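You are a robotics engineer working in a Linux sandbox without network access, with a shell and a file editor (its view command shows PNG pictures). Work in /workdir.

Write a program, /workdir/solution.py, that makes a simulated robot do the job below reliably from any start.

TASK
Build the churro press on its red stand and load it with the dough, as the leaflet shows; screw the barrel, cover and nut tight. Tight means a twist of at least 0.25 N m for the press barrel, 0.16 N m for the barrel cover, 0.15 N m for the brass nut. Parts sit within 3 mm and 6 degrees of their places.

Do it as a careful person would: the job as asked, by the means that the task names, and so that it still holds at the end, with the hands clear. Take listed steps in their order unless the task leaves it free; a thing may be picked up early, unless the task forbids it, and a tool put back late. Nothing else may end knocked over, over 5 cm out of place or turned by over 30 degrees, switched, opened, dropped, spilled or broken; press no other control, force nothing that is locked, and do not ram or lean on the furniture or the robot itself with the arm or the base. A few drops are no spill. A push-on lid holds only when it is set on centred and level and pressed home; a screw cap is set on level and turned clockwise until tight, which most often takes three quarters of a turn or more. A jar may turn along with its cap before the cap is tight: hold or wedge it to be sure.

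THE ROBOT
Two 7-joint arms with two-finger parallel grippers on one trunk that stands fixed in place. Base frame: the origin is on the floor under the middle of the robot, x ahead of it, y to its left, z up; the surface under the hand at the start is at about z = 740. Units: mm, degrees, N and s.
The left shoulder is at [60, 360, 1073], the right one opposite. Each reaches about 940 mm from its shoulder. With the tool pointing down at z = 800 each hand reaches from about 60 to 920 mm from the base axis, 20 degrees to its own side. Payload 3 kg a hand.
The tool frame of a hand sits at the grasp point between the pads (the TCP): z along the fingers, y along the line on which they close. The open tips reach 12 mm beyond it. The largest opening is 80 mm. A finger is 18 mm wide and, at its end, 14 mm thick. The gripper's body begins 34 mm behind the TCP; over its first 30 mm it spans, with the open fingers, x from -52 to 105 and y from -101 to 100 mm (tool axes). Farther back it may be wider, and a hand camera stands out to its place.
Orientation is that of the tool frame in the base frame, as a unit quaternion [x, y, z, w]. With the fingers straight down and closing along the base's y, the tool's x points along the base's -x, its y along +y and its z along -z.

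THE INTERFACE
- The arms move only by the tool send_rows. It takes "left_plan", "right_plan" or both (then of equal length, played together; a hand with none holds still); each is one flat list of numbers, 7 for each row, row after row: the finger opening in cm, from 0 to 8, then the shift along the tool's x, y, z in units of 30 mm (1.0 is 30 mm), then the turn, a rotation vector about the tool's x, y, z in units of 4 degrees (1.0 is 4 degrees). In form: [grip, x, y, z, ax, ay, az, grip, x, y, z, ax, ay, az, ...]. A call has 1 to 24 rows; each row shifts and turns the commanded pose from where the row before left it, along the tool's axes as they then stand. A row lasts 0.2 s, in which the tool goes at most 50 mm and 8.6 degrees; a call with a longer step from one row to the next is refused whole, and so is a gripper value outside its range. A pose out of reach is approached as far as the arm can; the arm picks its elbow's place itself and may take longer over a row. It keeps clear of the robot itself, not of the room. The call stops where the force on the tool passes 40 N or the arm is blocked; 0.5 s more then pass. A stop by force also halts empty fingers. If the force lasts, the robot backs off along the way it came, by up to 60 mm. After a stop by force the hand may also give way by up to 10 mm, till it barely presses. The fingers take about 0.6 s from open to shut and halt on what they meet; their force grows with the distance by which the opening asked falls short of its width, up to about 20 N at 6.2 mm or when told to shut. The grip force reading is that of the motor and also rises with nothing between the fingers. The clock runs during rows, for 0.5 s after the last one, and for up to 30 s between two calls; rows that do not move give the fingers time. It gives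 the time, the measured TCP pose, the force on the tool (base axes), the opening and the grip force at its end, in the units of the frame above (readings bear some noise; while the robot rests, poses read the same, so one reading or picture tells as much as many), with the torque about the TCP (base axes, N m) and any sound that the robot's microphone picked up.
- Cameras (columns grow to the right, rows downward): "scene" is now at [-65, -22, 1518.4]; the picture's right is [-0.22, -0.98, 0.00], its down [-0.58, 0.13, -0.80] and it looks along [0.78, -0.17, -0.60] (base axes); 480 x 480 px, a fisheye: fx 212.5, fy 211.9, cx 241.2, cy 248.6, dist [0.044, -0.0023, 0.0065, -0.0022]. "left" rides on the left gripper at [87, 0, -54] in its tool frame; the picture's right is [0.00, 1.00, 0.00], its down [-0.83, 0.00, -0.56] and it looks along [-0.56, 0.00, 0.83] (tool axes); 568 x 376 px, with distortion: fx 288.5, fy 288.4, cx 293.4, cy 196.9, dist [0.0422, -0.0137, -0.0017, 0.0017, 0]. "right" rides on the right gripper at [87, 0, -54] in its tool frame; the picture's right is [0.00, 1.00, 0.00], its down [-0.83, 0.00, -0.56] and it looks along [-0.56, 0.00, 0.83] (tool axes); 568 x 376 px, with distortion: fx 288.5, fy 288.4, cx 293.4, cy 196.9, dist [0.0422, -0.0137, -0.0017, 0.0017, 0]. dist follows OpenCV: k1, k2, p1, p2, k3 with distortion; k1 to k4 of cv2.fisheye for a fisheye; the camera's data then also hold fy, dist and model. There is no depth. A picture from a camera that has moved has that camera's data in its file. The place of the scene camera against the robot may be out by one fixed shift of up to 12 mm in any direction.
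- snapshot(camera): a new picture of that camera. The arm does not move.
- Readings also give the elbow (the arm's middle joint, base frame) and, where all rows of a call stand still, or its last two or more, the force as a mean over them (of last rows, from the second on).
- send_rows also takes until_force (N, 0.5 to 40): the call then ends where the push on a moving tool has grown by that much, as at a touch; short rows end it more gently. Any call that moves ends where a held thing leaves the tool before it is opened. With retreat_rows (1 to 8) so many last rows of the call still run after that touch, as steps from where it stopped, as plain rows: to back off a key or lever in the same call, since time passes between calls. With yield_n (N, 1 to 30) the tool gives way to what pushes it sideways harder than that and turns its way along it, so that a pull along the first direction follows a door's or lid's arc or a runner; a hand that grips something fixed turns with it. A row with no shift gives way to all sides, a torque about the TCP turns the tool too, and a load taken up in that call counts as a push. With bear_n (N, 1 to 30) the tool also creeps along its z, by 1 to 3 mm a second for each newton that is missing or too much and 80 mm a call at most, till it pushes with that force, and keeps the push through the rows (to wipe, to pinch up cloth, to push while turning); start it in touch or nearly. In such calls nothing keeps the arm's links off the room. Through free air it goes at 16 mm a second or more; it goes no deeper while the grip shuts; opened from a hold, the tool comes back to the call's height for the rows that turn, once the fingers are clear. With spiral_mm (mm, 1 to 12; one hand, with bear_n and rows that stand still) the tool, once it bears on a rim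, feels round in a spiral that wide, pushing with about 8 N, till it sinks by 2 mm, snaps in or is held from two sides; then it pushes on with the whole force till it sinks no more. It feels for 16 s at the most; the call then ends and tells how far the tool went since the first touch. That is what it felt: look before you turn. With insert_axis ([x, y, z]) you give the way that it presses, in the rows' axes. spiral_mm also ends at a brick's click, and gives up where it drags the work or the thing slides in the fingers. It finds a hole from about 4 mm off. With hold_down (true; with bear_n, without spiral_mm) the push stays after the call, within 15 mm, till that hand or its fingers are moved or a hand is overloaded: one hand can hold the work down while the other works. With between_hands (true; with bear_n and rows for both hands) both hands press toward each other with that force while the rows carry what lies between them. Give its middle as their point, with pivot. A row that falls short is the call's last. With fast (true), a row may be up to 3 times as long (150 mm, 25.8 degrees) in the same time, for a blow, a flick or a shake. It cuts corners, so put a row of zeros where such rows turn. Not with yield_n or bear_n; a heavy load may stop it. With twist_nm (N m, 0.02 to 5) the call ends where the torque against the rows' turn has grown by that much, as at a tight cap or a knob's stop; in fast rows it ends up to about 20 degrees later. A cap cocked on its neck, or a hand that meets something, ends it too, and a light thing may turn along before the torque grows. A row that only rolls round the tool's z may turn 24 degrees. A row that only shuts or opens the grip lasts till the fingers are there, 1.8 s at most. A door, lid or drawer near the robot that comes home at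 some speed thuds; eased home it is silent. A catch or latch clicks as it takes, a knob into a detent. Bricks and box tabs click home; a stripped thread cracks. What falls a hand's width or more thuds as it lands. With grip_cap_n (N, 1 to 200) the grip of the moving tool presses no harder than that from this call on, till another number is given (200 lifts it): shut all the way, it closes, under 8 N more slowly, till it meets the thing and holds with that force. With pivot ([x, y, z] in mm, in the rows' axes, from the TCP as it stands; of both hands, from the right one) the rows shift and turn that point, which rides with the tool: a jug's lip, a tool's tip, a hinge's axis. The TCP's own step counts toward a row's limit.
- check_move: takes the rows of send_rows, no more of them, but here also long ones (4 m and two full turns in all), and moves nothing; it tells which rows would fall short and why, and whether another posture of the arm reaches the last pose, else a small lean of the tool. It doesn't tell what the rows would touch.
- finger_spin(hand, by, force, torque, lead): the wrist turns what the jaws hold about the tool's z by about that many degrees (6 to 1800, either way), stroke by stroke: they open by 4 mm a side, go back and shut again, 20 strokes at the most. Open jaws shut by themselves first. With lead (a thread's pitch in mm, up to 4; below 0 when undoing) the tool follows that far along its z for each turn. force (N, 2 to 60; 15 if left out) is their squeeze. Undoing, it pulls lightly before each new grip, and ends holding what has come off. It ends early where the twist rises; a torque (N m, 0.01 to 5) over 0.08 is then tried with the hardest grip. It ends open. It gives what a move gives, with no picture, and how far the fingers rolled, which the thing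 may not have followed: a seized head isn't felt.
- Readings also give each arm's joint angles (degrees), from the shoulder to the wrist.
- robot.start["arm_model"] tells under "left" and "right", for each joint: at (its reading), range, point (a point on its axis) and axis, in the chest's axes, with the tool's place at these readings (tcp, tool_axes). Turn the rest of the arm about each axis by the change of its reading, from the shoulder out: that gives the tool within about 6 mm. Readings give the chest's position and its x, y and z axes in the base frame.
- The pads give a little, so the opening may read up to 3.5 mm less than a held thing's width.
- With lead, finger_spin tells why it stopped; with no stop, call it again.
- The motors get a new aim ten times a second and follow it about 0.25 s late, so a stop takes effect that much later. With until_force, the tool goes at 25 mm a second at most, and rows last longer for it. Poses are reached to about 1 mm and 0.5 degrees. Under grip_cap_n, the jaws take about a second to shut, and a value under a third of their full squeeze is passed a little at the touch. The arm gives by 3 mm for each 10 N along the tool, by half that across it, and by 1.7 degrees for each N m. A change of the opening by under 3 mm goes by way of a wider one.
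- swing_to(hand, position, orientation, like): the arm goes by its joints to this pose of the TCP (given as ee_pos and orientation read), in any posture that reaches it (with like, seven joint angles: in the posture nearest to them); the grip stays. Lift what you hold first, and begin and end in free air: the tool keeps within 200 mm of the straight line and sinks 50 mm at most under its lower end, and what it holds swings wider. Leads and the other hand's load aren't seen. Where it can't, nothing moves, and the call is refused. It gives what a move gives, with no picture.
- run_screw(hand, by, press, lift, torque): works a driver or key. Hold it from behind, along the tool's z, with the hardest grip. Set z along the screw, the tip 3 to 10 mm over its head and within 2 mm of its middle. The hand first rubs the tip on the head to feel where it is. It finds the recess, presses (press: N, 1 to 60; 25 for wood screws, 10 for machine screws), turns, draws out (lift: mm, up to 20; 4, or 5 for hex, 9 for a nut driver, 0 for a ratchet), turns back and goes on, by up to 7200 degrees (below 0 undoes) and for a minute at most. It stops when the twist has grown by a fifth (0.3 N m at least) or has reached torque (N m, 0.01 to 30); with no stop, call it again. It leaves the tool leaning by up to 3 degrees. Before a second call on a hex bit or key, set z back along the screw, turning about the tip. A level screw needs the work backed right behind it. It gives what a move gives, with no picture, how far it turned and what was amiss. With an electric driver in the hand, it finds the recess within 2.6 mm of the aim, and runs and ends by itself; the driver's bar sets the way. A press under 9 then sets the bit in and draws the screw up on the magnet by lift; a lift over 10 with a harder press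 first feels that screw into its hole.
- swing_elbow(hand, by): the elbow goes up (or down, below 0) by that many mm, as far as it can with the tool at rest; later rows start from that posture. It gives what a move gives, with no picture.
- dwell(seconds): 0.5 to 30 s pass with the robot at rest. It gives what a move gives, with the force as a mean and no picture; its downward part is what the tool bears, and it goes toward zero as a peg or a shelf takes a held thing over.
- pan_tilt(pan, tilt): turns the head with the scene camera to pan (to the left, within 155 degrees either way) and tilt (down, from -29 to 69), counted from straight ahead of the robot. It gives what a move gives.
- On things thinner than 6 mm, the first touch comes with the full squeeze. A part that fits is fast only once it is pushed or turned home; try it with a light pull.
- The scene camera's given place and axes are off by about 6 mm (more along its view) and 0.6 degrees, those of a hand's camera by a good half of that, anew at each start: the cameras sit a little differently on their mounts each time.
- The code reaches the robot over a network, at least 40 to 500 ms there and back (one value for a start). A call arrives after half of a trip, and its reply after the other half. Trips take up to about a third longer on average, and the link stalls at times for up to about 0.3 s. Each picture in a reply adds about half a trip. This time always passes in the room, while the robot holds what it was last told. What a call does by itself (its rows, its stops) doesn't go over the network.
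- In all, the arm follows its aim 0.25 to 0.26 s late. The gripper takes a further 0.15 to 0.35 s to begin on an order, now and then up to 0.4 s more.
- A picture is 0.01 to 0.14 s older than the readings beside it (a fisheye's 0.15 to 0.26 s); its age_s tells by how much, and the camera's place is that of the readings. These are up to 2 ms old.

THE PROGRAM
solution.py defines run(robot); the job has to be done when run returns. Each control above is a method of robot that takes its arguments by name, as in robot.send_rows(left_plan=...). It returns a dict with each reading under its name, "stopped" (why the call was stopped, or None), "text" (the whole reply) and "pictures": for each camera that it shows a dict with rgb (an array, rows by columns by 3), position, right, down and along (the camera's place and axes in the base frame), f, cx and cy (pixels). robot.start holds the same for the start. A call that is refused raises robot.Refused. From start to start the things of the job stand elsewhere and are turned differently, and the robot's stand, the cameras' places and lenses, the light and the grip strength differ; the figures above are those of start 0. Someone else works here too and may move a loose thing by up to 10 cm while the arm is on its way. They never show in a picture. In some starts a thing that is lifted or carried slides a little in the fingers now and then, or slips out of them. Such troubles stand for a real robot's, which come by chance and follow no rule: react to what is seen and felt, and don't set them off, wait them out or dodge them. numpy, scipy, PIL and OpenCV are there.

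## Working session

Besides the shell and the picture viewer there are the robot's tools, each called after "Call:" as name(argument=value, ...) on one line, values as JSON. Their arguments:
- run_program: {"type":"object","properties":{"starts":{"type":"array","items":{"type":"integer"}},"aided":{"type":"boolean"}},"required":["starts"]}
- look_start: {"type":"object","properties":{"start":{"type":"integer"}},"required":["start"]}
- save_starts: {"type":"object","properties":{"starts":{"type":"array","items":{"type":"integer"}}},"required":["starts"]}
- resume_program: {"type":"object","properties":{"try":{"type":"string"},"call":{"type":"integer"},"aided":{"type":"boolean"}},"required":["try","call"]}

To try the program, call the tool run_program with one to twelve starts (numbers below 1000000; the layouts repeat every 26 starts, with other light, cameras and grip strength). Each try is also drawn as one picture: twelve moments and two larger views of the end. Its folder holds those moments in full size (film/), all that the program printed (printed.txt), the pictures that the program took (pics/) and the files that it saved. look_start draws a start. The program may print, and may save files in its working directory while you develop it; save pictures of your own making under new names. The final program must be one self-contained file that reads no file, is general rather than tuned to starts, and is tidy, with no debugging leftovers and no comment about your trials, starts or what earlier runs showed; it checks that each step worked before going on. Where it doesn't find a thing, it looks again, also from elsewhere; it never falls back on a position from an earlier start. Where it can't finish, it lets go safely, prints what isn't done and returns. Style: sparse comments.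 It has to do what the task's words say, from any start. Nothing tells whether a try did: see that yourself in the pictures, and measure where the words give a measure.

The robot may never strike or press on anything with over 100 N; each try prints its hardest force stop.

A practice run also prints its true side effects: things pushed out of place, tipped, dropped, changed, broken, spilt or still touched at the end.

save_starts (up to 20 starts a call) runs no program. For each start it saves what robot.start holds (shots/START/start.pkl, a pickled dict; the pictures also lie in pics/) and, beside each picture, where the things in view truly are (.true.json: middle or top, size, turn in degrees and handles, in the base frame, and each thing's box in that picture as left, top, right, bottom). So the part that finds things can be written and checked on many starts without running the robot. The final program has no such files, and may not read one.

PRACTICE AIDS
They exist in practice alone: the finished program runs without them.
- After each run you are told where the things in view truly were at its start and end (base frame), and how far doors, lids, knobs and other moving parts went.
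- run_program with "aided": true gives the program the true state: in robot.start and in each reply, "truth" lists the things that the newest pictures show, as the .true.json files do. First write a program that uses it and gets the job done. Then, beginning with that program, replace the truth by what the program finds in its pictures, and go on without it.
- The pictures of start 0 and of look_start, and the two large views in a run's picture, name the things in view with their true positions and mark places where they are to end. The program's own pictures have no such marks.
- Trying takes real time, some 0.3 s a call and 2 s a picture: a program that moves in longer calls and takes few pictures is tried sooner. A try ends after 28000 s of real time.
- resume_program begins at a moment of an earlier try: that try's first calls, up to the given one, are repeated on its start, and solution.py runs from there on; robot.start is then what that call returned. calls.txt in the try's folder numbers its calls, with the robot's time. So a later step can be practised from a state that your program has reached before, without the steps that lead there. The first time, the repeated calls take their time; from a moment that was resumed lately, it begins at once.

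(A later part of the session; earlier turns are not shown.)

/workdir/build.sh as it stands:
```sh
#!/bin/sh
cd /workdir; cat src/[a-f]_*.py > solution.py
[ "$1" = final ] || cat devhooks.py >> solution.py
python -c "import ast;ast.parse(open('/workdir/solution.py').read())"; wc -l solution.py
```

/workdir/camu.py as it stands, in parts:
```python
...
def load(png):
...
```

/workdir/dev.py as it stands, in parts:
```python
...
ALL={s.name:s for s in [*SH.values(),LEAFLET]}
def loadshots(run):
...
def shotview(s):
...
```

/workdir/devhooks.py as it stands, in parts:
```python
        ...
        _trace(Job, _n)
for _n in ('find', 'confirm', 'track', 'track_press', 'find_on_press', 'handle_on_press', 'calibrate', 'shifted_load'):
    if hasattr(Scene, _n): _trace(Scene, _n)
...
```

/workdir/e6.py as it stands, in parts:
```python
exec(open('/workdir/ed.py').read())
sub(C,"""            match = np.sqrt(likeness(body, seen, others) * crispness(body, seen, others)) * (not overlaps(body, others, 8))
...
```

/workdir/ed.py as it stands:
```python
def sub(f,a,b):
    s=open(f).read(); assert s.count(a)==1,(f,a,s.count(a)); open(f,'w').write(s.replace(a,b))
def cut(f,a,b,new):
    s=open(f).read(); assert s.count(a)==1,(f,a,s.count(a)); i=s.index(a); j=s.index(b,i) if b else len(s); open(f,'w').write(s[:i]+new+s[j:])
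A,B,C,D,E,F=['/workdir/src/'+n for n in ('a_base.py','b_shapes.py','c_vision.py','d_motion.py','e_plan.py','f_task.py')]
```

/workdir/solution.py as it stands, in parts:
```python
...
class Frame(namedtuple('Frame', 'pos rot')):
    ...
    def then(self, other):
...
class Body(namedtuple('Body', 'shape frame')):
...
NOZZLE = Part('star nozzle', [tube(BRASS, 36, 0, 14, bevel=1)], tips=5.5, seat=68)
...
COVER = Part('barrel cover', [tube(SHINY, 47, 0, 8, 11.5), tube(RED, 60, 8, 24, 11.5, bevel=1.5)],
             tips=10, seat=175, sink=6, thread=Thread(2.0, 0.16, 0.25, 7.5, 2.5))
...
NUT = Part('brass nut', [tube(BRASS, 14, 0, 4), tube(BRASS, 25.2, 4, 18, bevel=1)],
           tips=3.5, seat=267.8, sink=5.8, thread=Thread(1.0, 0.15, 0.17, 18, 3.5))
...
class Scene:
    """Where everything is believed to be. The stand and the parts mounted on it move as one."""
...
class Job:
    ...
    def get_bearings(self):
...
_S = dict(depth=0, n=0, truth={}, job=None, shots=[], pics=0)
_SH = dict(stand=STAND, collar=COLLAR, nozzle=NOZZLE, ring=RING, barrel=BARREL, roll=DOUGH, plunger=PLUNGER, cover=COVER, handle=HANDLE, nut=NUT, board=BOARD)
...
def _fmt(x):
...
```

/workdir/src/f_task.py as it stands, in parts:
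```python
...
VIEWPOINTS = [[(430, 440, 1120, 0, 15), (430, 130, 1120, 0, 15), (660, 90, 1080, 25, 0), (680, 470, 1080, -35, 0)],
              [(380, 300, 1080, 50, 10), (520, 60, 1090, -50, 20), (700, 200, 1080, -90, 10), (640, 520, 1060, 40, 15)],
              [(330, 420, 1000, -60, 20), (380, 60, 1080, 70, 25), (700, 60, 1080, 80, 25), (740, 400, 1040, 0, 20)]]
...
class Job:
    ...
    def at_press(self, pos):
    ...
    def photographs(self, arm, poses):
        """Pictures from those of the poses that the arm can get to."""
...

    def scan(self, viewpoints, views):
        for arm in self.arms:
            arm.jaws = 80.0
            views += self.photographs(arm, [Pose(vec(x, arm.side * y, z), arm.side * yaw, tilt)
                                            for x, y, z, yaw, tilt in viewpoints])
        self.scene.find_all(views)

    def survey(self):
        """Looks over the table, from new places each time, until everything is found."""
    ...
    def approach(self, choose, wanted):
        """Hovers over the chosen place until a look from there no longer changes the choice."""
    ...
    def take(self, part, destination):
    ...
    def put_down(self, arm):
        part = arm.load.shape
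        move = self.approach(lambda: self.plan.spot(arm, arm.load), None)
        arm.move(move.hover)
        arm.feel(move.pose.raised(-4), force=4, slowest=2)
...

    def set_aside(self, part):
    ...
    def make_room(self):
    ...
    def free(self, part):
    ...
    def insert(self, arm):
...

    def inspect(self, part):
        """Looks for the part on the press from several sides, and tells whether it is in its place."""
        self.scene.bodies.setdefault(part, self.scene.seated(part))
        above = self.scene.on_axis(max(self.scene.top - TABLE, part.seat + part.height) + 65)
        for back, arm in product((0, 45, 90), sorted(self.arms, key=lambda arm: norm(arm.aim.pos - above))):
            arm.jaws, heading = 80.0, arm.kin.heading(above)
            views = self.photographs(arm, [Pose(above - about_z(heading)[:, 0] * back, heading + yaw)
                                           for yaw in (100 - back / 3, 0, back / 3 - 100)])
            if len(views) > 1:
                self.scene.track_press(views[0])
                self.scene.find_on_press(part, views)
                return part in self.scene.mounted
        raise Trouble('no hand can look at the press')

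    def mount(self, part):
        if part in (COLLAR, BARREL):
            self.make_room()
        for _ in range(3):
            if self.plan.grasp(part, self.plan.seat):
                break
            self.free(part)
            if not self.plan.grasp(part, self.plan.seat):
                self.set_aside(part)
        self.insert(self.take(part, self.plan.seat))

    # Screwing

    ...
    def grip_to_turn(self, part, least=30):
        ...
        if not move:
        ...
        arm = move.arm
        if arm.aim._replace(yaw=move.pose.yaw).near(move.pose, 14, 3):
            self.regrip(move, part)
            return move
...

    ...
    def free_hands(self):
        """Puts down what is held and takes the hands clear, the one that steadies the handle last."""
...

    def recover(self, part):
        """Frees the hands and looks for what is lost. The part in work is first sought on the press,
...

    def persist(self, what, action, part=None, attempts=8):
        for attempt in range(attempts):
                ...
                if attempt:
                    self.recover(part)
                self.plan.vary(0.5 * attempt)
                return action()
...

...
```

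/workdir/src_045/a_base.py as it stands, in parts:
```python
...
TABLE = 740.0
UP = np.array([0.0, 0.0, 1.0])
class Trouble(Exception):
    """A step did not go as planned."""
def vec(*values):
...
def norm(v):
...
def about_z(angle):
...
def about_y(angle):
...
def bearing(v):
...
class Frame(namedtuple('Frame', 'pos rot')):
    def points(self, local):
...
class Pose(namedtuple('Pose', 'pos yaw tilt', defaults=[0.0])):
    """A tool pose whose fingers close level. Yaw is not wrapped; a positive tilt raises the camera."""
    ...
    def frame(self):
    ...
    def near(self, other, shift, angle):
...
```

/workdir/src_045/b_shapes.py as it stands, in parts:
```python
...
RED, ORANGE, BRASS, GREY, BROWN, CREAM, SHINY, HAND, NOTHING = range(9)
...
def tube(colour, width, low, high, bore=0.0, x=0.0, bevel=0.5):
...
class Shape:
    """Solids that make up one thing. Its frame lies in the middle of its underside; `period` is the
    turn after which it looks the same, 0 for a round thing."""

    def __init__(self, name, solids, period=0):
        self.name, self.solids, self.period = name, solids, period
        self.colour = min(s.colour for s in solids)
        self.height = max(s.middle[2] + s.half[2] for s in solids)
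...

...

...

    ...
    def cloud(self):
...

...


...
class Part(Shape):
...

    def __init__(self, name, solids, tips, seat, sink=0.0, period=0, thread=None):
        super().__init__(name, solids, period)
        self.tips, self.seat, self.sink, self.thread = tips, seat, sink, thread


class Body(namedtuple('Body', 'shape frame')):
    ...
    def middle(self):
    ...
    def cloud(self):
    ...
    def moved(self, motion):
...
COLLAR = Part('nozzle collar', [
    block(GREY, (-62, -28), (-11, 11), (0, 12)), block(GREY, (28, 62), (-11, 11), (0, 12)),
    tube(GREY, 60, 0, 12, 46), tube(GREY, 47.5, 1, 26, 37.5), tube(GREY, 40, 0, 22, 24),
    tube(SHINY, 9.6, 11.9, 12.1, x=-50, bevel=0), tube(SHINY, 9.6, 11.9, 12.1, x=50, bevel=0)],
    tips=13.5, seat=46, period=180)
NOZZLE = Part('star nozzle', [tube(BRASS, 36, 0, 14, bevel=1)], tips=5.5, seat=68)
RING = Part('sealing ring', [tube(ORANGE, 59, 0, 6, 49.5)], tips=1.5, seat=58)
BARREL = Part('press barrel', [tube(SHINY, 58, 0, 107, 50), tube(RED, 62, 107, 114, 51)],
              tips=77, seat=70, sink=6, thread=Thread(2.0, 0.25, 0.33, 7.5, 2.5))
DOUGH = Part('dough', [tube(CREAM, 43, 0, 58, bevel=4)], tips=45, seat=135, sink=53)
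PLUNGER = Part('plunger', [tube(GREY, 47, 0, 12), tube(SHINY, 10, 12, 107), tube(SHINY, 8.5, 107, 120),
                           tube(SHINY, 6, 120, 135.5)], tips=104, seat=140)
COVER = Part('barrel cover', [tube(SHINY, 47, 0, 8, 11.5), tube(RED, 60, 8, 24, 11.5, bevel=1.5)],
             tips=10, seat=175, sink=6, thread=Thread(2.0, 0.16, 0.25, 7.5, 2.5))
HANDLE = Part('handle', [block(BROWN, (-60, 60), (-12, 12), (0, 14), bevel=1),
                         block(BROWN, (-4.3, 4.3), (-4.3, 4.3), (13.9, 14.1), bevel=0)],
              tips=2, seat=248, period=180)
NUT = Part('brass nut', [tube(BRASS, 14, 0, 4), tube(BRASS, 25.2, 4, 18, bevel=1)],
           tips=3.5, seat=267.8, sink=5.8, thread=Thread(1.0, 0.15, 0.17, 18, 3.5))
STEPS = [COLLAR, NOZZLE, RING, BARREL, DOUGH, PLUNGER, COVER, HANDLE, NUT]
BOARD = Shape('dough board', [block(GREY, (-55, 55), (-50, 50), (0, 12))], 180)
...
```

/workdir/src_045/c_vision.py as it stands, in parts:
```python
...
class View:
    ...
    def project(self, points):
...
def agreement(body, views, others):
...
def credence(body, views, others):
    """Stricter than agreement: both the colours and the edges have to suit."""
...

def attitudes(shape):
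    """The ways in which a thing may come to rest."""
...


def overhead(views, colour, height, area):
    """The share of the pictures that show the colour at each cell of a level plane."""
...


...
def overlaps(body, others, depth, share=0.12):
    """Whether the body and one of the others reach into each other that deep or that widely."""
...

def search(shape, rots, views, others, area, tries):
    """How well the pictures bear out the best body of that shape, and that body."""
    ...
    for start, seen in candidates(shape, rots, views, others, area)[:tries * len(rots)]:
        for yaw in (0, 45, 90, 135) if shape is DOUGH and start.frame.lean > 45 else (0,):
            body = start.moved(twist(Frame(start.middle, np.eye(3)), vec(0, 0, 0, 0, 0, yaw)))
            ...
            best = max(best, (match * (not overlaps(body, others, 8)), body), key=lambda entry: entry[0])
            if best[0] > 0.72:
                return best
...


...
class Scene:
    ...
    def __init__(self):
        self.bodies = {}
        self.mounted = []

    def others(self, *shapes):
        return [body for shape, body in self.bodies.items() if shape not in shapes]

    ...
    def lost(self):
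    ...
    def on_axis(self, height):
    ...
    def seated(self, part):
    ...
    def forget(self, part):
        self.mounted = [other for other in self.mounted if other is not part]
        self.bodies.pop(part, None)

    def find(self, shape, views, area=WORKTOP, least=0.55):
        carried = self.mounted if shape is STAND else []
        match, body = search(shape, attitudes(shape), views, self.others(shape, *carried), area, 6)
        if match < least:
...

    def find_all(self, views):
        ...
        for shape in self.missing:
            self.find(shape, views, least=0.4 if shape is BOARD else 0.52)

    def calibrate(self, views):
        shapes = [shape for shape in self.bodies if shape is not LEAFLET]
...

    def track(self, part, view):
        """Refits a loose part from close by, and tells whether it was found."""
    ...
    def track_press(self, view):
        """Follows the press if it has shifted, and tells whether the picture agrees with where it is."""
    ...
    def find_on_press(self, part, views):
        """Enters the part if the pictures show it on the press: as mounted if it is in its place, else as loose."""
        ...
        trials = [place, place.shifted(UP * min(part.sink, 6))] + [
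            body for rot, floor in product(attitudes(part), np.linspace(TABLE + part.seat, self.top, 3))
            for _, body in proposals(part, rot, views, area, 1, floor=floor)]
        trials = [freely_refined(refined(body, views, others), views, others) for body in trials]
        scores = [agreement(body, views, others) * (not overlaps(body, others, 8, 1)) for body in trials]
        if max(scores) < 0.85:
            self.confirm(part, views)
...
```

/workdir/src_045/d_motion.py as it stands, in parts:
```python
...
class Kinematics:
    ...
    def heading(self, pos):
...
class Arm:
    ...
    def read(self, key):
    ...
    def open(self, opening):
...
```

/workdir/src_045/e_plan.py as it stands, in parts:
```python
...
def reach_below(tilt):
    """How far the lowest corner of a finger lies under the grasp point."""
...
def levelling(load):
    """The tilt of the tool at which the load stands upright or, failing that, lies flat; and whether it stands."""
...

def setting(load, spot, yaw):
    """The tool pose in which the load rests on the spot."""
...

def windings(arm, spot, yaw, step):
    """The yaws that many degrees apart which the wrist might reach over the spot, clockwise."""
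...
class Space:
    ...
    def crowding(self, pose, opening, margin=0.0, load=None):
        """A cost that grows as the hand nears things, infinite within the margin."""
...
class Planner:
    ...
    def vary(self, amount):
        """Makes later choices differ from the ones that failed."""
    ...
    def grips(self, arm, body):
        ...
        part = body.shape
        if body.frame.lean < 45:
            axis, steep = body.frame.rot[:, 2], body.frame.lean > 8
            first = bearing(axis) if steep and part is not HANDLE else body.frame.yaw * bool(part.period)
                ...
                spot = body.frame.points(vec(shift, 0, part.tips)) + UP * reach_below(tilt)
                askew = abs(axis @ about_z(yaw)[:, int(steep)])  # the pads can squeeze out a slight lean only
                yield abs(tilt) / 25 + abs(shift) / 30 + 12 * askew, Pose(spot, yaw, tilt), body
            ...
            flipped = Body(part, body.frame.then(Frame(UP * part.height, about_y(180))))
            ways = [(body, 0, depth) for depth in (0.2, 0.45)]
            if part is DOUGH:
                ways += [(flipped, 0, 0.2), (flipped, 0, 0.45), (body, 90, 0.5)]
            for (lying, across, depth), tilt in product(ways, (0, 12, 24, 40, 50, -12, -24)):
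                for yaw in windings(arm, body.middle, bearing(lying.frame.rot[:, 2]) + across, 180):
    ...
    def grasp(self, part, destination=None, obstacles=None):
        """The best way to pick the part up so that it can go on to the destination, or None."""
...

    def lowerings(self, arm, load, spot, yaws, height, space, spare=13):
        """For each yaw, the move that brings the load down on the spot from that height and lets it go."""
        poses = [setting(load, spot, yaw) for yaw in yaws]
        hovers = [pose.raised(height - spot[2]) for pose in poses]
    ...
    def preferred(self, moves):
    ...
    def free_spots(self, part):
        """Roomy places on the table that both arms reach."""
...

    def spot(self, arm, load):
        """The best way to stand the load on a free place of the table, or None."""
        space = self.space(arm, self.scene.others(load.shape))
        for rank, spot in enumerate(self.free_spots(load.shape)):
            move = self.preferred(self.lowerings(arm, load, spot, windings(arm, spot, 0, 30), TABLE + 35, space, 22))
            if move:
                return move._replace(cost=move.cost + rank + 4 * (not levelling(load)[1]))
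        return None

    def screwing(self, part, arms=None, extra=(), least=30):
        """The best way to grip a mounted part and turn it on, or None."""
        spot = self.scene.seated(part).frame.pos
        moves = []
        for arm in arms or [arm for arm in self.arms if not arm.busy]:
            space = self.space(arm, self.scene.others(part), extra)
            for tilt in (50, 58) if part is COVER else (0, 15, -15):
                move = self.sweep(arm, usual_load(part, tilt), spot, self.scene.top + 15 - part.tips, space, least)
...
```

```bash
cd /workdir && cp -r src src_046 && cat > p1.py <<'E'
exec(open('/workdir/ed.py').read())
# shapes
sub(B,'''    """Solids that make up one thing. Its frame lies in the middle of its underside; `period` is the
    turn after which it looks the same, 0 for a round thing."""

    def __init__(self, name, solids, period=0):
        self.name, self.solids, self.period = name, solids, period
''','''    """Solids that make up one thing. Its frame lies in the middle of its underside. `period` is the
    turn after which it looks the same, 0 for a round thing; `leans` are the ways it may lie after a fall."""

    def __init__(self, name, solids, period=0, leans=()):
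        self.name, self.solids, self.period, self.leans = name, solids, period, leans
''')
sub(B,'''    def __init__(self, name, solids, tips, seat, sink=0.0, period=0, thread=None):
        super().__init__(name, solids, period)
''','''    def __init__(self, name, solids, tips, seat, sink=0.0, period=0, leans=(), thread=None):
        super().__init__(name, solids, period, leans)
''')
sub(B,"tips=5.5, seat=68)","tips=5.5, seat=68, leans=[90])")
sub(B,"tips=77, seat=70, sink=6, thread","tips=77, seat=70, sink=6, leans=[90], thread")
sub(B,"tips=45, seat=135, sink=53)","tips=45, seat=135, sink=53, leans=[90])")
sub(B,"tips=104, seat=140)","tips=104, seat=140, leans=[99])")
sub(B,"tips=10, seat=175, sink=6, thread","tips=10, seat=175, sink=6, leans=[90, 180], thread")
sub(B,"[tube(BRASS, 14, 0, 4), tube","[tube(BRASS, 14, 0, 4, 6), tube")
sub(B,"tips=3.5, seat=267.8, sink=5.8, thread","tips=3.5, seat=267.8, sink=5.8, leans=[90, 180], thread")
# vision
cut(C,'def attitudes(shape):','def overhead','''def attitudes(shape, fallen):
    return [about_y(lean) for lean in (0, *(shape.leans if fallen else ()))]


''')
sub(C,"def search(shape, rots, views, others, area, tries):","def search(shape, rots, views, others, area, tries, enough=0.72):")
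sub(C,"for yaw in (0, 45, 90, 135) if shape is DOUGH and start.frame.lean > 45 else (0,):","for yaw in range(0, 360, 45) if shape.size < 40 and 45 < start.frame.lean < 135 else [0]:")
sub(C,"if best[0] > 0.72:","if best[0] > enough:")
sub(C,'''        self.mounted = []

    def others''','''        self.mounted = []
        self.strays = set()  # parts that may have fallen over

    def others''')
sub(C,'''        self.bodies.pop(part, None)

''','''        self.bodies.pop(part, None)
        self.strays.add(part)

''')
sub(C,"match, body = search(shape, attitudes(shape), views,","match, body = search(shape, attitudes(shape, shape in self.strays), views,")
sub(C,'''            self.find(shape, views, least=0.4 if shape is BOARD else 0.52)
''','''            self.find(shape, views, least=0.4 if shape is BOARD else 0.52)
        self.strays.update(self.lost)
''')
sub(C,'''    def track(self, part, view):''','''    def examine(self, part, views):
        """Settles from close by which way up a part lies."""
        body, others = self.bodies[part], self.others(part)
        area = body.middle[:2] + [[-50 - part.size], [50 + part.size]]
        trials = [search(part, [rot], views, others, area, 2, enough=1) for rot in attitudes(part, True)]
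        self.bodies[part] = max((max(0.4, credence(body, views, others)), body), *trials, key=lambda trial: trial[0])[1]

    def track(self, part, view):''')
sub(C,"product(attitudes(part), np.linspace","product(attitudes(part, part is DOUGH), np.linspace")
sub(C,'''        scores = [agreement(body, views, others) * (not overlaps(body, others, 8, 1)) for body in trials]
''','''        sunk = [norm((body.middle - place.middle)[:2]) < 15 and body.middle[2] < place.middle[2] - 4 for body in trials]
        scores = [agreement(body, views, others) * (not low and not overlaps(body, others, 8, 1))
                  for body, low in zip(trials, sunk)]
''')
# planning
cut(E,'def setting(load','def windings','''def setting(load, spot, yaw, askew=0):
    """The tool pose in which the load rests on the spot, with the tool's tilt cut short by `askew`."""
    tilt = levelling(load)[0]
    pose = Pose(np.zeros(3), float(yaw), tilt - np.clip(tilt, -askew, askew))
    body = load.moved(pose.frame)
    return pose._replace(pos=spot - vec(body.middle[:2], min(body.cloud[:, 2].min(), -reach_below(pose.tilt))))


''')
cut(E,"        if body.frame.lean < 45:\n            axis, steep","                askew = abs",'''        if not 45 < body.frame.lean < 135:
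            axis, steep = body.frame.rot[:, 2], 8 < body.frame.lean < 172
            first = bearing(axis) if steep and part is not HANDLE else body.frame.yaw * bool(part.period)
            yaws = windings(arm, body.middle, first, 180 if part is HANDLE else 15)
            tips = part.tips if axis[2] > 0 else part.height - 2
            for tilt, shift, yaw in product((0, 12, -12, 24, -24, 50), (0, 32, -32) if part is HANDLE else (0,), yaws):
                spot = body.frame.points(vec(shift, 0, tips)) + UP * reach_below(tilt)
''')
sub(E,"def lowerings(self, arm, load, spot, yaws, height, space, spare=13):","def lowerings(self, arm, load, spot, yaws, height, space, spare=13, askew=0):")
sub(E,"poses = [setting(load, spot, yaw) for yaw in yaws]","poses = [setting(load, spot, yaw, askew) for yaw in yaws]")
cut(E,"    def spot(self, arm, load):","    def screwing",'''    def spot(self, arm, load):
        """The best way to stand the load on a free place of the table, or None. One that is being
        turned over may have to be let go a little askew."""
        space = self.space(arm, self.scene.others(load.shape))
        tilt, stands = levelling(load)
        for askew, (rank, spot) in product((0, 7, 14) if abs(tilt) > 25 else [0], enumerate(self.free_spots(load.shape))):
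            move = self.preferred(self.lowerings(arm, load, spot, windings(arm, spot, 0, 30), TABLE + 35, space, 22, askew))
            if move:
                return move._replace(cost=move.cost + rank + askew / 14 + 5 * (not stands))
        return None

    def vacant(self, arm, poses):
        space = self.space(arm, self.scene.others())
        return [pose for pose in poses if space.crowding(pose, 80.0, 10) < np.inf]

''')
# job
cut(F,"    def inspect(self, part):","    # Screwing",'''    def inspect(self, part):
        """Looks for the part on the press, and tells whether it is in its place."""
        self.scene.bodies.setdefault(part, self.scene.seated(part))
        views = self.look_around(self.scene.on_axis(max(self.scene.top - TABLE, part.seat + part.height) + 65))
        self.scene.track_press(views[0])
        self.scene.find_on_press(part, views)
        return part in self.scene.mounted

    def examine(self, part):
        body = self.scene.bodies[part]
        if part in self.scene.strays and part.leans and body.cloud[:, 2].min() < TABLE + 20:
            self.scene.examine(part, self.look_around(vec(body.middle[:2], body.cloud[:, 2].max() + 50)))

    def mount(self, part):
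        if part in (COLLAR, BARREL):
            self.make_room()
        for _ in range(5):
            self.examine(part)
            if self.plan.grasp(part, self.plan.seat):
                break
            self.free(part)
            if not self.plan.grasp(part, self.plan.seat):
                self.set_aside(part)
        self.insert(self.take(part, self.plan.seat))

''')
sub(F,'''    def scan(self, viewpoints, views):''','''    def look_around(self, above):
        """Pictures from several sides of what lies under that point."""
        arms = sorted(self.arms, key=lambda arm: norm(arm.aim.pos - above))
        for rise, back, arm in product((0, 80, 200), (0, 45, 90), arms):
            arm.jaws, heading = 80.0, arm.kin.heading(above)
            poses = self.plan.vacant(arm, [Pose(above + about_z(heading) @ [-back, 0, rise], heading + yaw)
                                           for yaw in (100 - back / 3, 0, back / 3 - 100)])
            if len(poses) > 1 and len(views := self.photographs(arm, poses)) > 1:
                return views
        raise Trouble('no hand can take a close look')

    def scan(self, viewpoints, views):''')
sub(F,"        if arm.aim._replace(yaw=move.pose.yaw).near(move.pose, 14, 3):\n","        if move.end_yaw - 25 < arm.aim.yaw < move.pose.yaw + 25 and arm.aim._replace(yaw=move.pose.yaw).near(move.pose, 14, 3):\n")
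cut(F,"    def recover(self, part):","    def persist",'''    def recover(self, part, attempt):
        """Frees the hands and looks for what is lost. After trouble at the press the part in work is sought
        there first, but not every time, and not the dough, which hardly shows inside the barrel."""
        scene = self.scene
        press_first = attempt % 2 and part is not DOUGH and any(self.at_press(arm.aim.pos) for arm in self.arms)
        self.free_hands()
        if part in scene.bodies and self.at_press(scene.bodies[part].middle):
            scene.forget(part)
        if part in scene.lost and not press_first:
            self.scan(VIEWPOINTS[0], [])
        if part in scene.lost:
            self.inspect(part)
        if scene.lost:
            self.survey()

''')
sub(F,"self.recover(part)\n","self.recover(part, attempt)\n")
E
python p1.py && sed -i "s/'find_on_press', 'handle_on_press'/'find_on_press', 'examine', 'handle_on_press'/" devhooks.py && ./build.sh && grep -n "attitudes(" t_*.py | head
```

```text
2140 solution.py
t_97.py:10:    body for rot, floor in product(attitudes(part), np.linspace(TABLE + part.seat, sc.top, 3))
t_find2.py:5:    for k,rot in enumerate(attitudes(shape)):
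```

```bash
cd /workdir && cat > exp_flip.py <<'E'


def _flip_work(self):
    self.get_bearings()
    scene = self.scene
    for part in NUT, COVER, NOZZLE:
        scene.strays.add(part)
        try:
            for k in range(8):
                self.examine(part)
                b = scene.bodies[part]
                t = [t for t in _S['seen'] if _SH.get(t['name'].split()[-1]) is part]
                print('FLIP', part.name, k, '#%d' % _S['n'], _fmt(b), [(x['centre'], x['yaw'], x['tilt']) for x in t])
                if k == 0: down = True
                if b.frame.lean > 135: down = False
                if k and b.frame.lean < 45 and (not down or part is NOZZLE): break
                if down and not (part is NOZZLE and k and False):
                    scene.bodies[part] = Body(part, b.frame.then(Frame(UP * part.height, about_y(180))))
                    if part is NOZZLE: pass
                    self.free(part)
                    real = Scene.track
                    Scene.track = lambda *a: True
                    realw = Job.watch_load
                    Job.watch_load = lambda *a: None
                    try: self.set_aside(part)
                    finally: Scene.track, Job.watch_load = real, realw
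                else:
                    self.free(part)
                    self.set_aside(part)
        except Trouble as e:
            print('trouble', part.name, e)
            self.free_hands()


Job.work = _flip_work
E
./build.sh; cat exp_flip.py >> solution.py
```

```text
2140 solution.py
```

Call:
run_program(starts=[3,9], aided=true)

```text
start 3: the program ran to its end; ended at 395 s after 173 calls; force stops 0; side effects: press lid is still touched; picture: runs/047_start3/film.png
truly, at the start (base frame, mm): press stand middle [532.0, -123.0, 772.0], turned -94.0 degrees; nozzle collar middle [562.0, 78.0, 753.0], turned 177.0 degrees; star nozzle middle [619.0, 313.0, 747.0], turned -3.0 degrees; sealing ring middle [428.0, 65.0, 743.0], turned -172.0 degrees; dough roll middle [611.0, 384.0, 769.0], turned 29.0 degrees; press plunger middle [734.0, -74.0, 808.0], turned -135.0 degrees; wooden handle middle [449.0, -364.0, 747.0], turned 31.0 degrees; press barrel middle [767.0, 50.0, 797.0], turned -8.0 degrees; barrel cover middle [733.0, -385.0, 752.0], turned 155.0 degrees; brass nut middle [657.0, -284.0, 750.0], turned -7.0 degrees; dough board middle [710.0, 220.0, 746.0], turned -90.0 degrees
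truly, at the end (base frame, mm): press stand middle [532.0, -123.0, 772.0], turned -94.0 degrees; nozzle collar middle [562.0, 78.0, 753.0], turned 177.0 degrees; star nozzle middle [619.0, 313.0, 747.0], turned -3.0 degrees; sealing ring middle [428.0, 65.0, 743.0], turned -172.0 degrees; dough roll middle [611.0, 384.0, 769.0], turned 29.0 degrees; press plunger middle [734.0, -74.0, 808.0], turned -135.0 degrees; wooden handle middle [449.0, -364.0, 747.0], turned 31.0 degrees; press barrel middle [767.0, 50.0, 797.0], turned -8.0 degrees; barrel cover middle [448.0, -520.0, 1097.0], turned -145.0 degrees; brass nut middle [472.0, 181.0, 750.0], turned 24.0 degrees
FLIP brass nut 0 #50 <brass nut [ 657.1 -284.3  749. ] y-0 l0.0> [([657.0, -284.0, 750.0], -7.0, 0)]
FLIP brass nut 1 #75 <brass nut [474.8 182.9 752.6] y6 l90.0> [([475.0, 184.0, 752.0], -92.0, 86)]
FLIP brass nut 2 #99 <brass nut [471.1 179.8 749. ] y180 l180.0> [([471.0, 180.0, 750.0], -67.0, 180)]
FLIP brass nut 3 #131 <brass nut [476.6 176.6 752.6] y176 l90.0> [([475.0, 177.0, 752.0], 81.0, 86)]
FLIP brass nut 4 #157 <brass nut [472.3 180.5 749. ] y-0 l0.0> [([472.0, 181.0, 750.0], 24.0, 0)]
FLIP barrel cover 0 #166 <barrel cover [ 733.1 -385.5  752. ] y-4 l0.0> [([733.0, -385.0, 752.0], 155.0, 0)]
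trouble barrel cover no hand can get there
no hand can get there. Not done: nozzle collar, star nozzle, sealing ring, press barrel, dough, plunger, barrel cover, handle, brass nut
withdrawing: no hand can get there
t=395 calls=173 cpu=85

start 9: the program ran to its end; ended at 812 s after 370 calls; force stops 0; side effects: none; picture: runs/047_start9/film.png
truly, at the start (base frame, mm): press stand middle [526.0, -90.0, 772.0], turned -135.0 degrees; nozzle collar middle [558.0, 194.0, 753.0], turned 80.0 degrees; star nozzle middle [792.0, 69.0, 747.0], turned 40.0 degrees; sealing ring middle [633.0, 411.0, 743.0], turned 2.0 degrees; dough roll middle [554.0, 367.0, 769.0], turned 153.0 degrees; press plunger middle [713.0, 4.0, 808.0], turned 149.0 degrees; wooden handle middle [709.0, -322.0, 747.0], turned -84.0 degrees; press barrel middle [697.0, 176.0, 797.0], turned 146.0 degrees; barrel cover middle [546.0, 68.0, 752.0], turned -161.0 degrees; brass nut middle [764.0, -279.0, 750.0], turned -35.0 degrees; dough board middle [760.0, 320.0, 746.0], turned -90.0 degrees
truly, at the end (base frame, mm): press stand middle [456.0, -84.0, 772.0], turned -132.0 degrees; nozzle collar middle [558.0, 194.0, 753.0], turned 80.0 degrees; star nozzle middle [371.0, 19.0, 747.0], turned -70.0 degrees; dough roll middle [554.0, 367.0, 769.0], turned 153.0 degrees; press plunger middle [713.0, 4.0, 808.0], turned 149.0 degrees; wooden handle middle [709.0, -322.0, 747.0], turned -84.0 degrees; press barrel middle [697.0, 176.0, 797.0], turned 146.0 degrees; barrel cover middle [427.0, 102.0, 752.0], turned 103.0 degrees
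FLIP brass nut 0 #56 <brass nut [ 763.2 -280.3  749. ] y-0 l0.0> [([764.0, -279.0, 750.0], -35.0, 0)]
FLIP brass nut 1 #83 <brass nut [453.3 142.4 752.6] y-179 l90.0> [([455.0, 142.0, 752.0], 147.0, 86)]
FLIP brass nut 2 #107 <brass nut [448.5 140.2 752.6] y119 l90.0> [([450.0, 140.0, 752.0], 148.0, 86)]
FLIP brass nut 3 #135 <brass nut [451.1 140.3 749. ] y-180 l180.0> [([450.0, 141.0, 750.0], 174.0, 180)]
trouble brass nut the brass nut slipped out of the fingers
FLIP barrel cover 0 #155 <barrel cover [545.4  68.2 752. ] y-1 l0.0> [([546.0, 68.0, 752.0], -161.0, 0)]
FLIP barrel cover 1 #182 <barrel cover [430.6 135.8 770. ] y118 l90.0> [([430.0, 136.0, 770.0], -180.0, 90)]
FLIP barrel cover 2 #213 <barrel cover [428.1 140.1 752. ] y-180 l180.0> [([428.0, 141.0, 752.0], 160.0, 180)]
FLIP barrel cover 3 #237 <barrel cover [426.8 101.  752. ] y-0 l0.0> [([427.0, 102.0, 752.0], 103.0, 0)]
FLIP star nozzle 0 #247 <star nozzle [792.1  68.5 747. ] y-0 l0.0> [([792.0, 69.0, 747.0], 40.0, 0)]
FLIP star nozzle 1 #270 <star nozzle [365.3  15.7 758. ] y-104 l90.0> [([365.0, 16.0, 758.0], 0.0, 90)]
FLIP star nozzle 2 #293 <star nozzle [374.6  20.1 758. ] y-166 l90.0> [([374.0, 21.0, 758.0], -1.0, 90)]
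FLIP star nozzle 3 #317 <star nozzle [367.4  19.9 758. ] y-109 l90.0> [([367.0, 21.0, 758.0], 0.0, 90)]
FLIP star nozzle 4 #340 <star nozzle [374.5  20.  758. ] y-99 l90.0> [([374.0, 21.0, 758.0], 0.0, 90)]
FLIP star nozzle 5 #366 <star nozzle [371.1  18.4 747. ] y-0 l0.0> [([371.0, 19.0, 747.0], -70.0, 0)]
The press is built, loaded and screwed tight.
t=812 calls=370 cpu=176
```

```bash
cd /workdir && export OMP_NUM_THREADS=1 OPENBLAS_NUM_THREADS=1 && grep -n "^#13[5-9]\|^ *#13[5-9] \|^ *#14[0-9] \|< approach" runs/047_start9/log.txt | sed 's/  */ /g' | cut -c1-200; grep -n "< approach\|^ *#1[67][0-9] " runs/047_start3/log.txt | tail -12 | sed 's/  */ /g' | cut -c1-200; cat > t_v.py <<'E'
from dev import *
run=sys.argv[1]; S=loadshots(run); part=ALL[sys.argv[2]]; ims=[]
for n in map(int,sys.argv[3:]):
    ns=[k for k in S if k<=n][-3:]
    nxt=[k for k in S if k>n][0]
    b=shotview(S[ns[-1]])[1].bodies[part]
    row=[]
    for k in ns:
        v,sc=shotview(S[k]); P=v.project(b.cloud); c=(P.min(0)+P.max(0))/2; h=max((P.max(0)-P.min(0)).max()/2*1.7,12); kk=300/2/h
        row.append(cv2.warpAffine(v.l['pic']['rgb'][:,:,::-1],np.array([[kk,0,150-c[0]*kk],[0,kk,150-c[1]*kk]]),(300,300),flags=cv2.INTER_CUBIC))
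    ims.append(np.vstack((row*3)[:3]))
cv2.imwrite('view.png',np.hstack(ims))
E
python t_v.py 047_start9 "star nozzle" 247 270 293 317 340
```

```text
128: < approach Move(8.8 right ([ 763.2 -280.3 757. ] y90.0 t50.0) o49 None)
146: < approach Move(6.1 right ([453.6 146.2 755.8] y240.0 t-25.8) o47 None)
179: < approach Move(4.9 right ([450.4 137.9 755.2] y57.4 t12.0) o49 None)
195: < approach Move(4.9 right ([447.1 135. 755.2] y60.0 t12.0) o47 None)
230: < approach Move(2.0 left ([445.6 135.6 756.5] y-121.9 t50.0) o49 None)
247: < approach Move(1.5 left ([451.3 142.2 756.4] y-120.0 t-25.9) o47 None)
276: #136 t312.1 send_ l20 ([ 450.7 519.8 1099.7] y-0.2 t-0.2) F[-0.1 0.5 -0.2] M[-0.03 -0.01 0.01] w80.1 
277: #137 t316.8 send_ r20 ([450.8 140.2 790.1] y120.2 t50.2) F[-1.6 0.3 -0.2] M[-0.01 -0.03 -0.01] w48.7 
278: #138 t318.1 swing r ([450.5 140.3 791.7] y120.0 t50.2) F[-0.3 0.4 0. ] M[-0.01 0.03 0.01] w48.7 j [ 64. 55. -0. 79. -40. 82. -37.] 
284: < approach Move(8.2 right ([448.7 141.3 757. ] y120.0 t50.0) o49 None)
286: #140 t324.2 send_ r1 ([449.5 141.4 791.5] y120.0 t50.2) F[ 0.2 0.3 -1. ] M[0.00 0.01 0.00] w48.7 
287: #141 t326.4 send_ r8 ([448.8 140.8 757.4] y120.0 t50.2) F[ 0.2 -0.5 0.3] M[-0.02 0.00 0.01] w48.7 until_force=7 
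289: #142 t328.1 send_ r1 ([448.8 140.9 757.5] y120.0 t50.2) F[ 0.4 -0.8 -0.3] M[0.01 0.01 -0.02] w24.9 
290: #143 t329.7 send_ r5 ([448.5 140.7 793.3] y120.0 t50.2) F[ 0.3 -0.4 -1.4] M[-0.03 0.00 0.00] w24.9 
295: #144 t334.8 send_ r21 ([454.4 146.3 792.2] y240.2 t-25.9) F[0. 0.3 0.6] M[0.04 -0.02 -0.03] w0.1 
302: #145 t336.3 send_ r1 ([454.4 146.5 791.9] y240.1 t-25.9) F[-0.1 -0.5 -0.1] M[-0.02 0.01 0.01] w13.1 
303: #146 t337.8 send_ r5 ([454.6 147. 831.7] y240.0 t-25.9) F[-1.2 -0.4 0.3] M[-0.01 -0.02 0.00] w13.1 
308: #147 t341.7 send_ r16 ([545.4 67.7 814.3] y141.2 t-0.2) F[1.3 1.6 0.2] M[0.03 -0.04 0.00] w80.0 
309: #148 t342.8 swing r ([545.7 67.6 814. ] y141.2 t-0.3) F[ 0. 0. -0.2] M[-0.01 0.01 -0.02] w80.0 j [ 33. 38. 9. 104. -8. 38. -95.] 
333: < approach Move(6.4 left ([545.4 68.2 756.8] y-150.0 t-24.0) o80 None)
349: < approach Move(5.4 left ([430. 134.5 771.4] y-90.0 t59.2) o80 None)
382: < approach Move(1.6 left ([430.8 143. 770. ] y88.3 t50.0) o80 None)
400: < approach Move(0.9 left ([429.2 140.5 763.4] y-210.0 t-26.1) o80 None)
440: < approach Move(6.5 left ([427.5 139.7 755.7] y-180.0 t-12.0) o80 None)
458: < approach Move(5.9 left ([430. 136.8 773. ] y-90.0 t64.1) o80 None)
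507: < approach Move(7.9 left ([792.1 68.5 756.8] y-75.0 t-24.0) o60 None)
522: < approach Move(5.9 left ([370. 10.5 761.2] y-90.0 t51.9) o58 None)
554: < approach Move(4.9 left ([365.2 19.9 758. ] y-89.2 t0.0) o60 None)
569: < approach Move(4.9 left ([370. 24.6 758.3] y-90.0 t-0.0) o58 None)
603: < approach Move(4.9 left ([374.6 24.3 758. ] y-90.2 t0.0) o60 None)
619: < approach Move(4.9 left ([370. 23.4 757.5] y-90.0 t-0.2) o58 None)
651: < approach Move(4.9 left ([367.3 24.1 758. ] y-89.8 t0.0) o60 None)
666: < approach Move(4.9 left ([370. 23.4 756.5] y-90.0 t0.0) o58 None)
699: < approach Move(1.2 left ([374.4 15.8 758. ] y-90.3 t50.0) o60 None)
715: < approach Move(0.9 left ([370.3 20. 754.9] y-180.0 t-26.0) o58 None)
299: < approach Move(0.9 right ([473. 180. 756.3] y180.0 t-25.8) o47 None)
330: #161 t370.5 send_ r16 ([ 733.4 -385.2 814.3] y-2.2 t0.0) F[-0.1 0.2 0.4] M[0.01 0.00 0.03] w80.2 
331: #162 t371.7 swing r ([ 733.2 -385.5 813.7] y-2.1 t0.0) F[-0.6 0. 0.1] M[-0.01 -0.02 0.01] w80.2 j [-2. 41. -1. 97. 1. 41. -0.] 
334: #164 t375.9 send_ r16 ([ 733.1 -384.9 814.1] y-102.2 t0.2) F[ 0.9 0.1 -0.7] M[0.00 0.03 0.01] w80.2 
335: #165 t377.2 swing r ([ 732.9 -385.8 813.8] y-102.2 t0.0) F[-0.4 -0.5 -0.6] M[0.02 -0.01 0.00] w80.2 j [-1. 41. -2. 98. 2. 41. 99.] 
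343: #167 t383.1 send_ r8 ([ 733.4 -385.4 790.4] y-59.9 t-11.9) F[-0.6 -0.3 0.8] M[-0.03 -0.02 -0.04] w80.2 
346: < approach Move(6.5 right ([ 733.1 -385.5 755.7] y-60.0 t-12.0) o80 None)
348: #169 t385.5 send_ r1 ([ 733.4 -385.3 790.4] y-60.0 t-11.9) F[1. 0.4 0.6] M[-0.01 0.00 -0.01] w80.2 
349: #170 t387.8 send_ r8 ([ 733.1 -386. 755.6] y-60.0 t-11.9) F[-0.5 -0.8 -0.5] M[-0.01 0.00 0.05] w80.2 until_force=7 
351: #171 t389.7 send_ r1 ([ 733.1 -386. 755.7] y-60.0 t-11.9) F[-0.3 0.2 -0.4] M[-0.01 0.02 0.02] w58.8 
352: #172 t391.3 send_ r5 ([ 733.3 -385.6 791.4] y-60.0 t-11.9) F[-0.2 0.5 -0.7] M[0.01 0.04 -0.02] w58.8 
372: #173 t395.1 send_ r12 ([ 449.7 -520.3 1100.3] y-0.1 t-0.0) F[-0.3 -0.5 -0.9] M[-0.01 0.00 0.05] w58.8 
```

View /workdir/view.png

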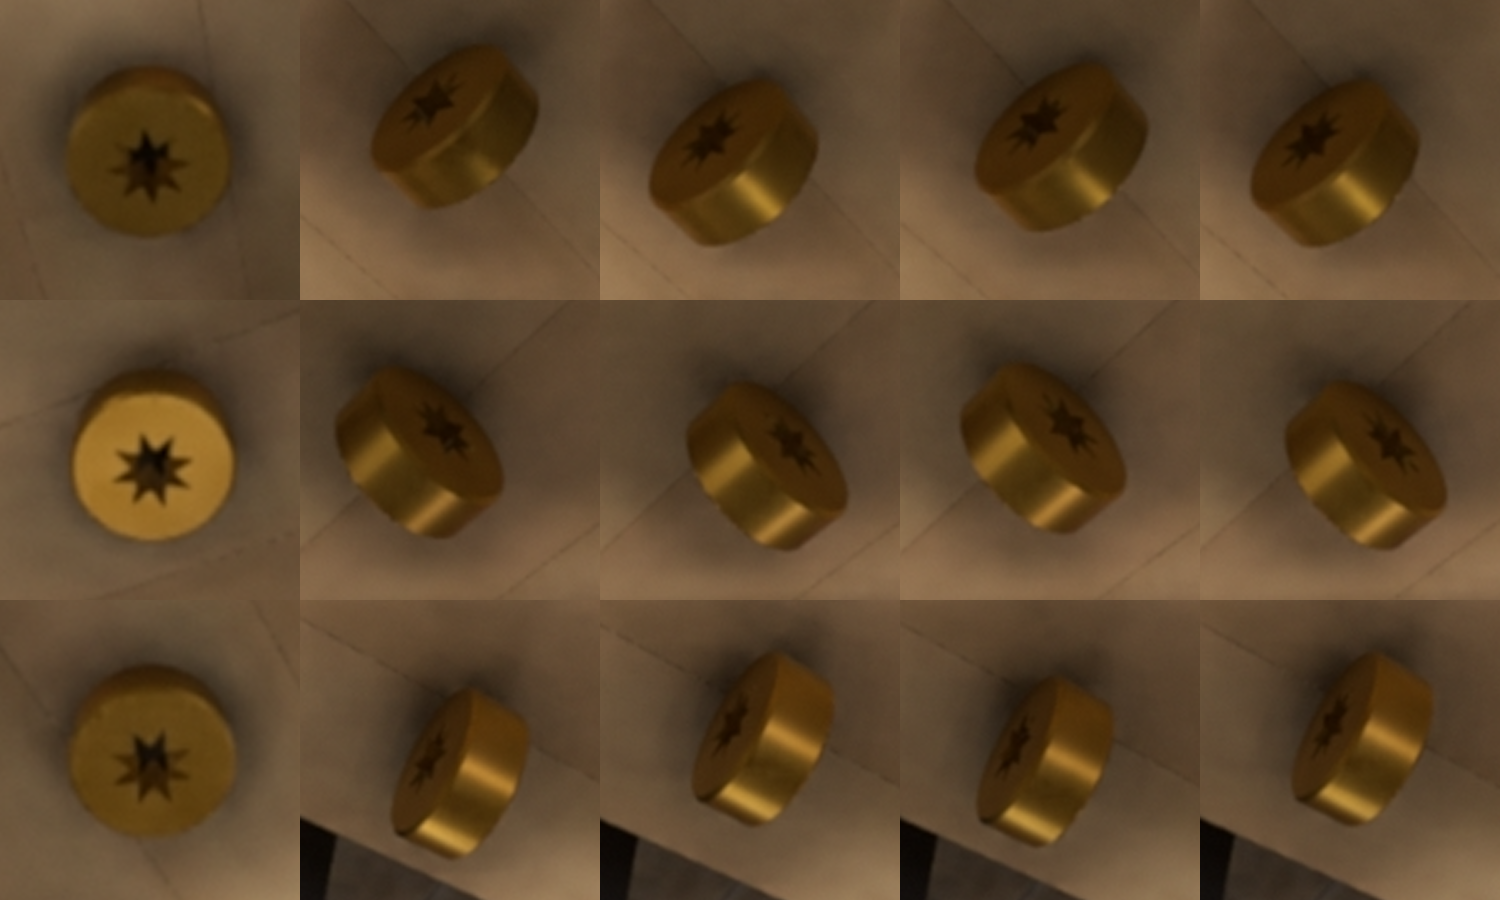

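```bash
cd /workdir && export OMP_NUM_THREADS=1 OPENBLAS_NUM_THREADS=1 && python - <<'E'
from dev import *
S=loadshots('047_start9')
for n,s in S.items():
    t=[(x['centre'],x['tilt']) for x in s['truth'] if x['name'].endswith('nut')]
    if t and n>130: print(n,t)
E
sed -n 290,300p runs/047_start9/log.txt | sed 's/  */ /g' | cut -c1-250
```

```text
132 [([450.0, 141.0, 750.0], 180)]
135 [([450.0, 141.0, 750.0], 180)]
139 [([450.0, 141.0, 750.0], 180)]
149 [([466.0, 177.0, 752.0], 86)]
152 [([466.0, 177.0, 752.0], 86)]
155 [([466.0, 177.0, 752.0], 86)]
161 [([466.0, 177.0, 752.0], 86)]
168 [([466.0, 177.0, 752.0], 86)]
177 [([466.0, 177.0, 752.0], 86)]
179 [([466.0, 177.0, 752.0], 86)]
182 [([466.0, 177.0, 752.0], 86)]
185 [([466.0, 177.0, 752.0], 86)]
194 [([466.0, 177.0, 752.0], 86)]
207 [([473.0, 186.0, 752.0], 86)]
210 [([473.0, 186.0, 752.0], 86)]
213 [([473.0, 186.0, 752.0], 86)]
216 [([473.0, 186.0, 752.0], 86)]
224 [([473.0, 186.0, 752.0], 86)]
233 [([473.0, 186.0, 752.0], 86)]
235 [([473.0, 186.0, 752.0], 86)]
237 [([473.0, 186.0, 752.0], 86)]
256 [([473.0, 186.0, 752.0], 86)]
264 [([473.0, 186.0, 752.0], 86)]
287 [([473.0, 186.0, 752.0], 86)]
311 [([473.0, 186.0, 752.0], 86)]
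334 [([473.0, 186.0, 752.0], 86)]
342 [([473.0, 186.0, 752.0], 86)]
360 [([473.0, 186.0, 752.0], 86)]
 #143 t329.7 send_ r5 ([448.5 140.7 793.3] y120.0 t50.2) F[ 0.3 -0.4 -1.4] M[-0.03 0.00 0.00] w24.9 
 < take right
 > put_down right
 > approach None
 > travel right ([454.2 147.2 791. ] y240.0 t-25.8)
 #144 t334.8 send_ r21 ([454.4 146.3 792.2] y240.2 t-25.9) F[0. 0.3 0.6] M[0.04 -0.02 -0.03] w0.1 
 ! travel the brass nut slipped out of the fingers
 ! approach the brass nut slipped out of the fingers
 ! put_down the brass nut slipped out of the fingers
! set_aside the brass nut slipped out of the fingers
> free_hands
```

```bash
cd /workdir && cat > p2.py <<'E'
exec(open('/workdir/ed.py').read())
sub(E,"def spot(self, arm, load):","def spot(self, arm, load, askews=(0, 7, 14)):")
sub(E,"product((0, 7, 14) if abs(tilt)","product(askews if abs(tilt)")
sub(E,'''            ways = [(body, 0, depth) for depth in (0.2, 0.45)]
            if part is DOUGH:
                ways += [(flipped, 0, 0.2), (flipped, 0, 0.45), (body, 90, 0.5)]
''','''            ends = [body, flipped] if part in (DOUGH, NOZZLE) else [body]
            ways = [*product(ends, [0], (0.2, 0.45)), *[(body, 90, 0.5)] * (part is DOUGH)]
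''')
sub(F,"self.approach(lambda: self.plan.spot(arm, arm.load), None)","self.approach(lambda: self.plan.spot(arm, arm.load, (0, 7, 14, 19, 26, 45, 90)), None)")
sub(F,'''                self.set_aside(part)
        self.insert''','''                self.set_aside(part)
                self.plan.vary(self.plan.variety + 0.25)
        self.insert''')
E
python p2.py && ./build.sh
```

```text
2140 solution.py
```

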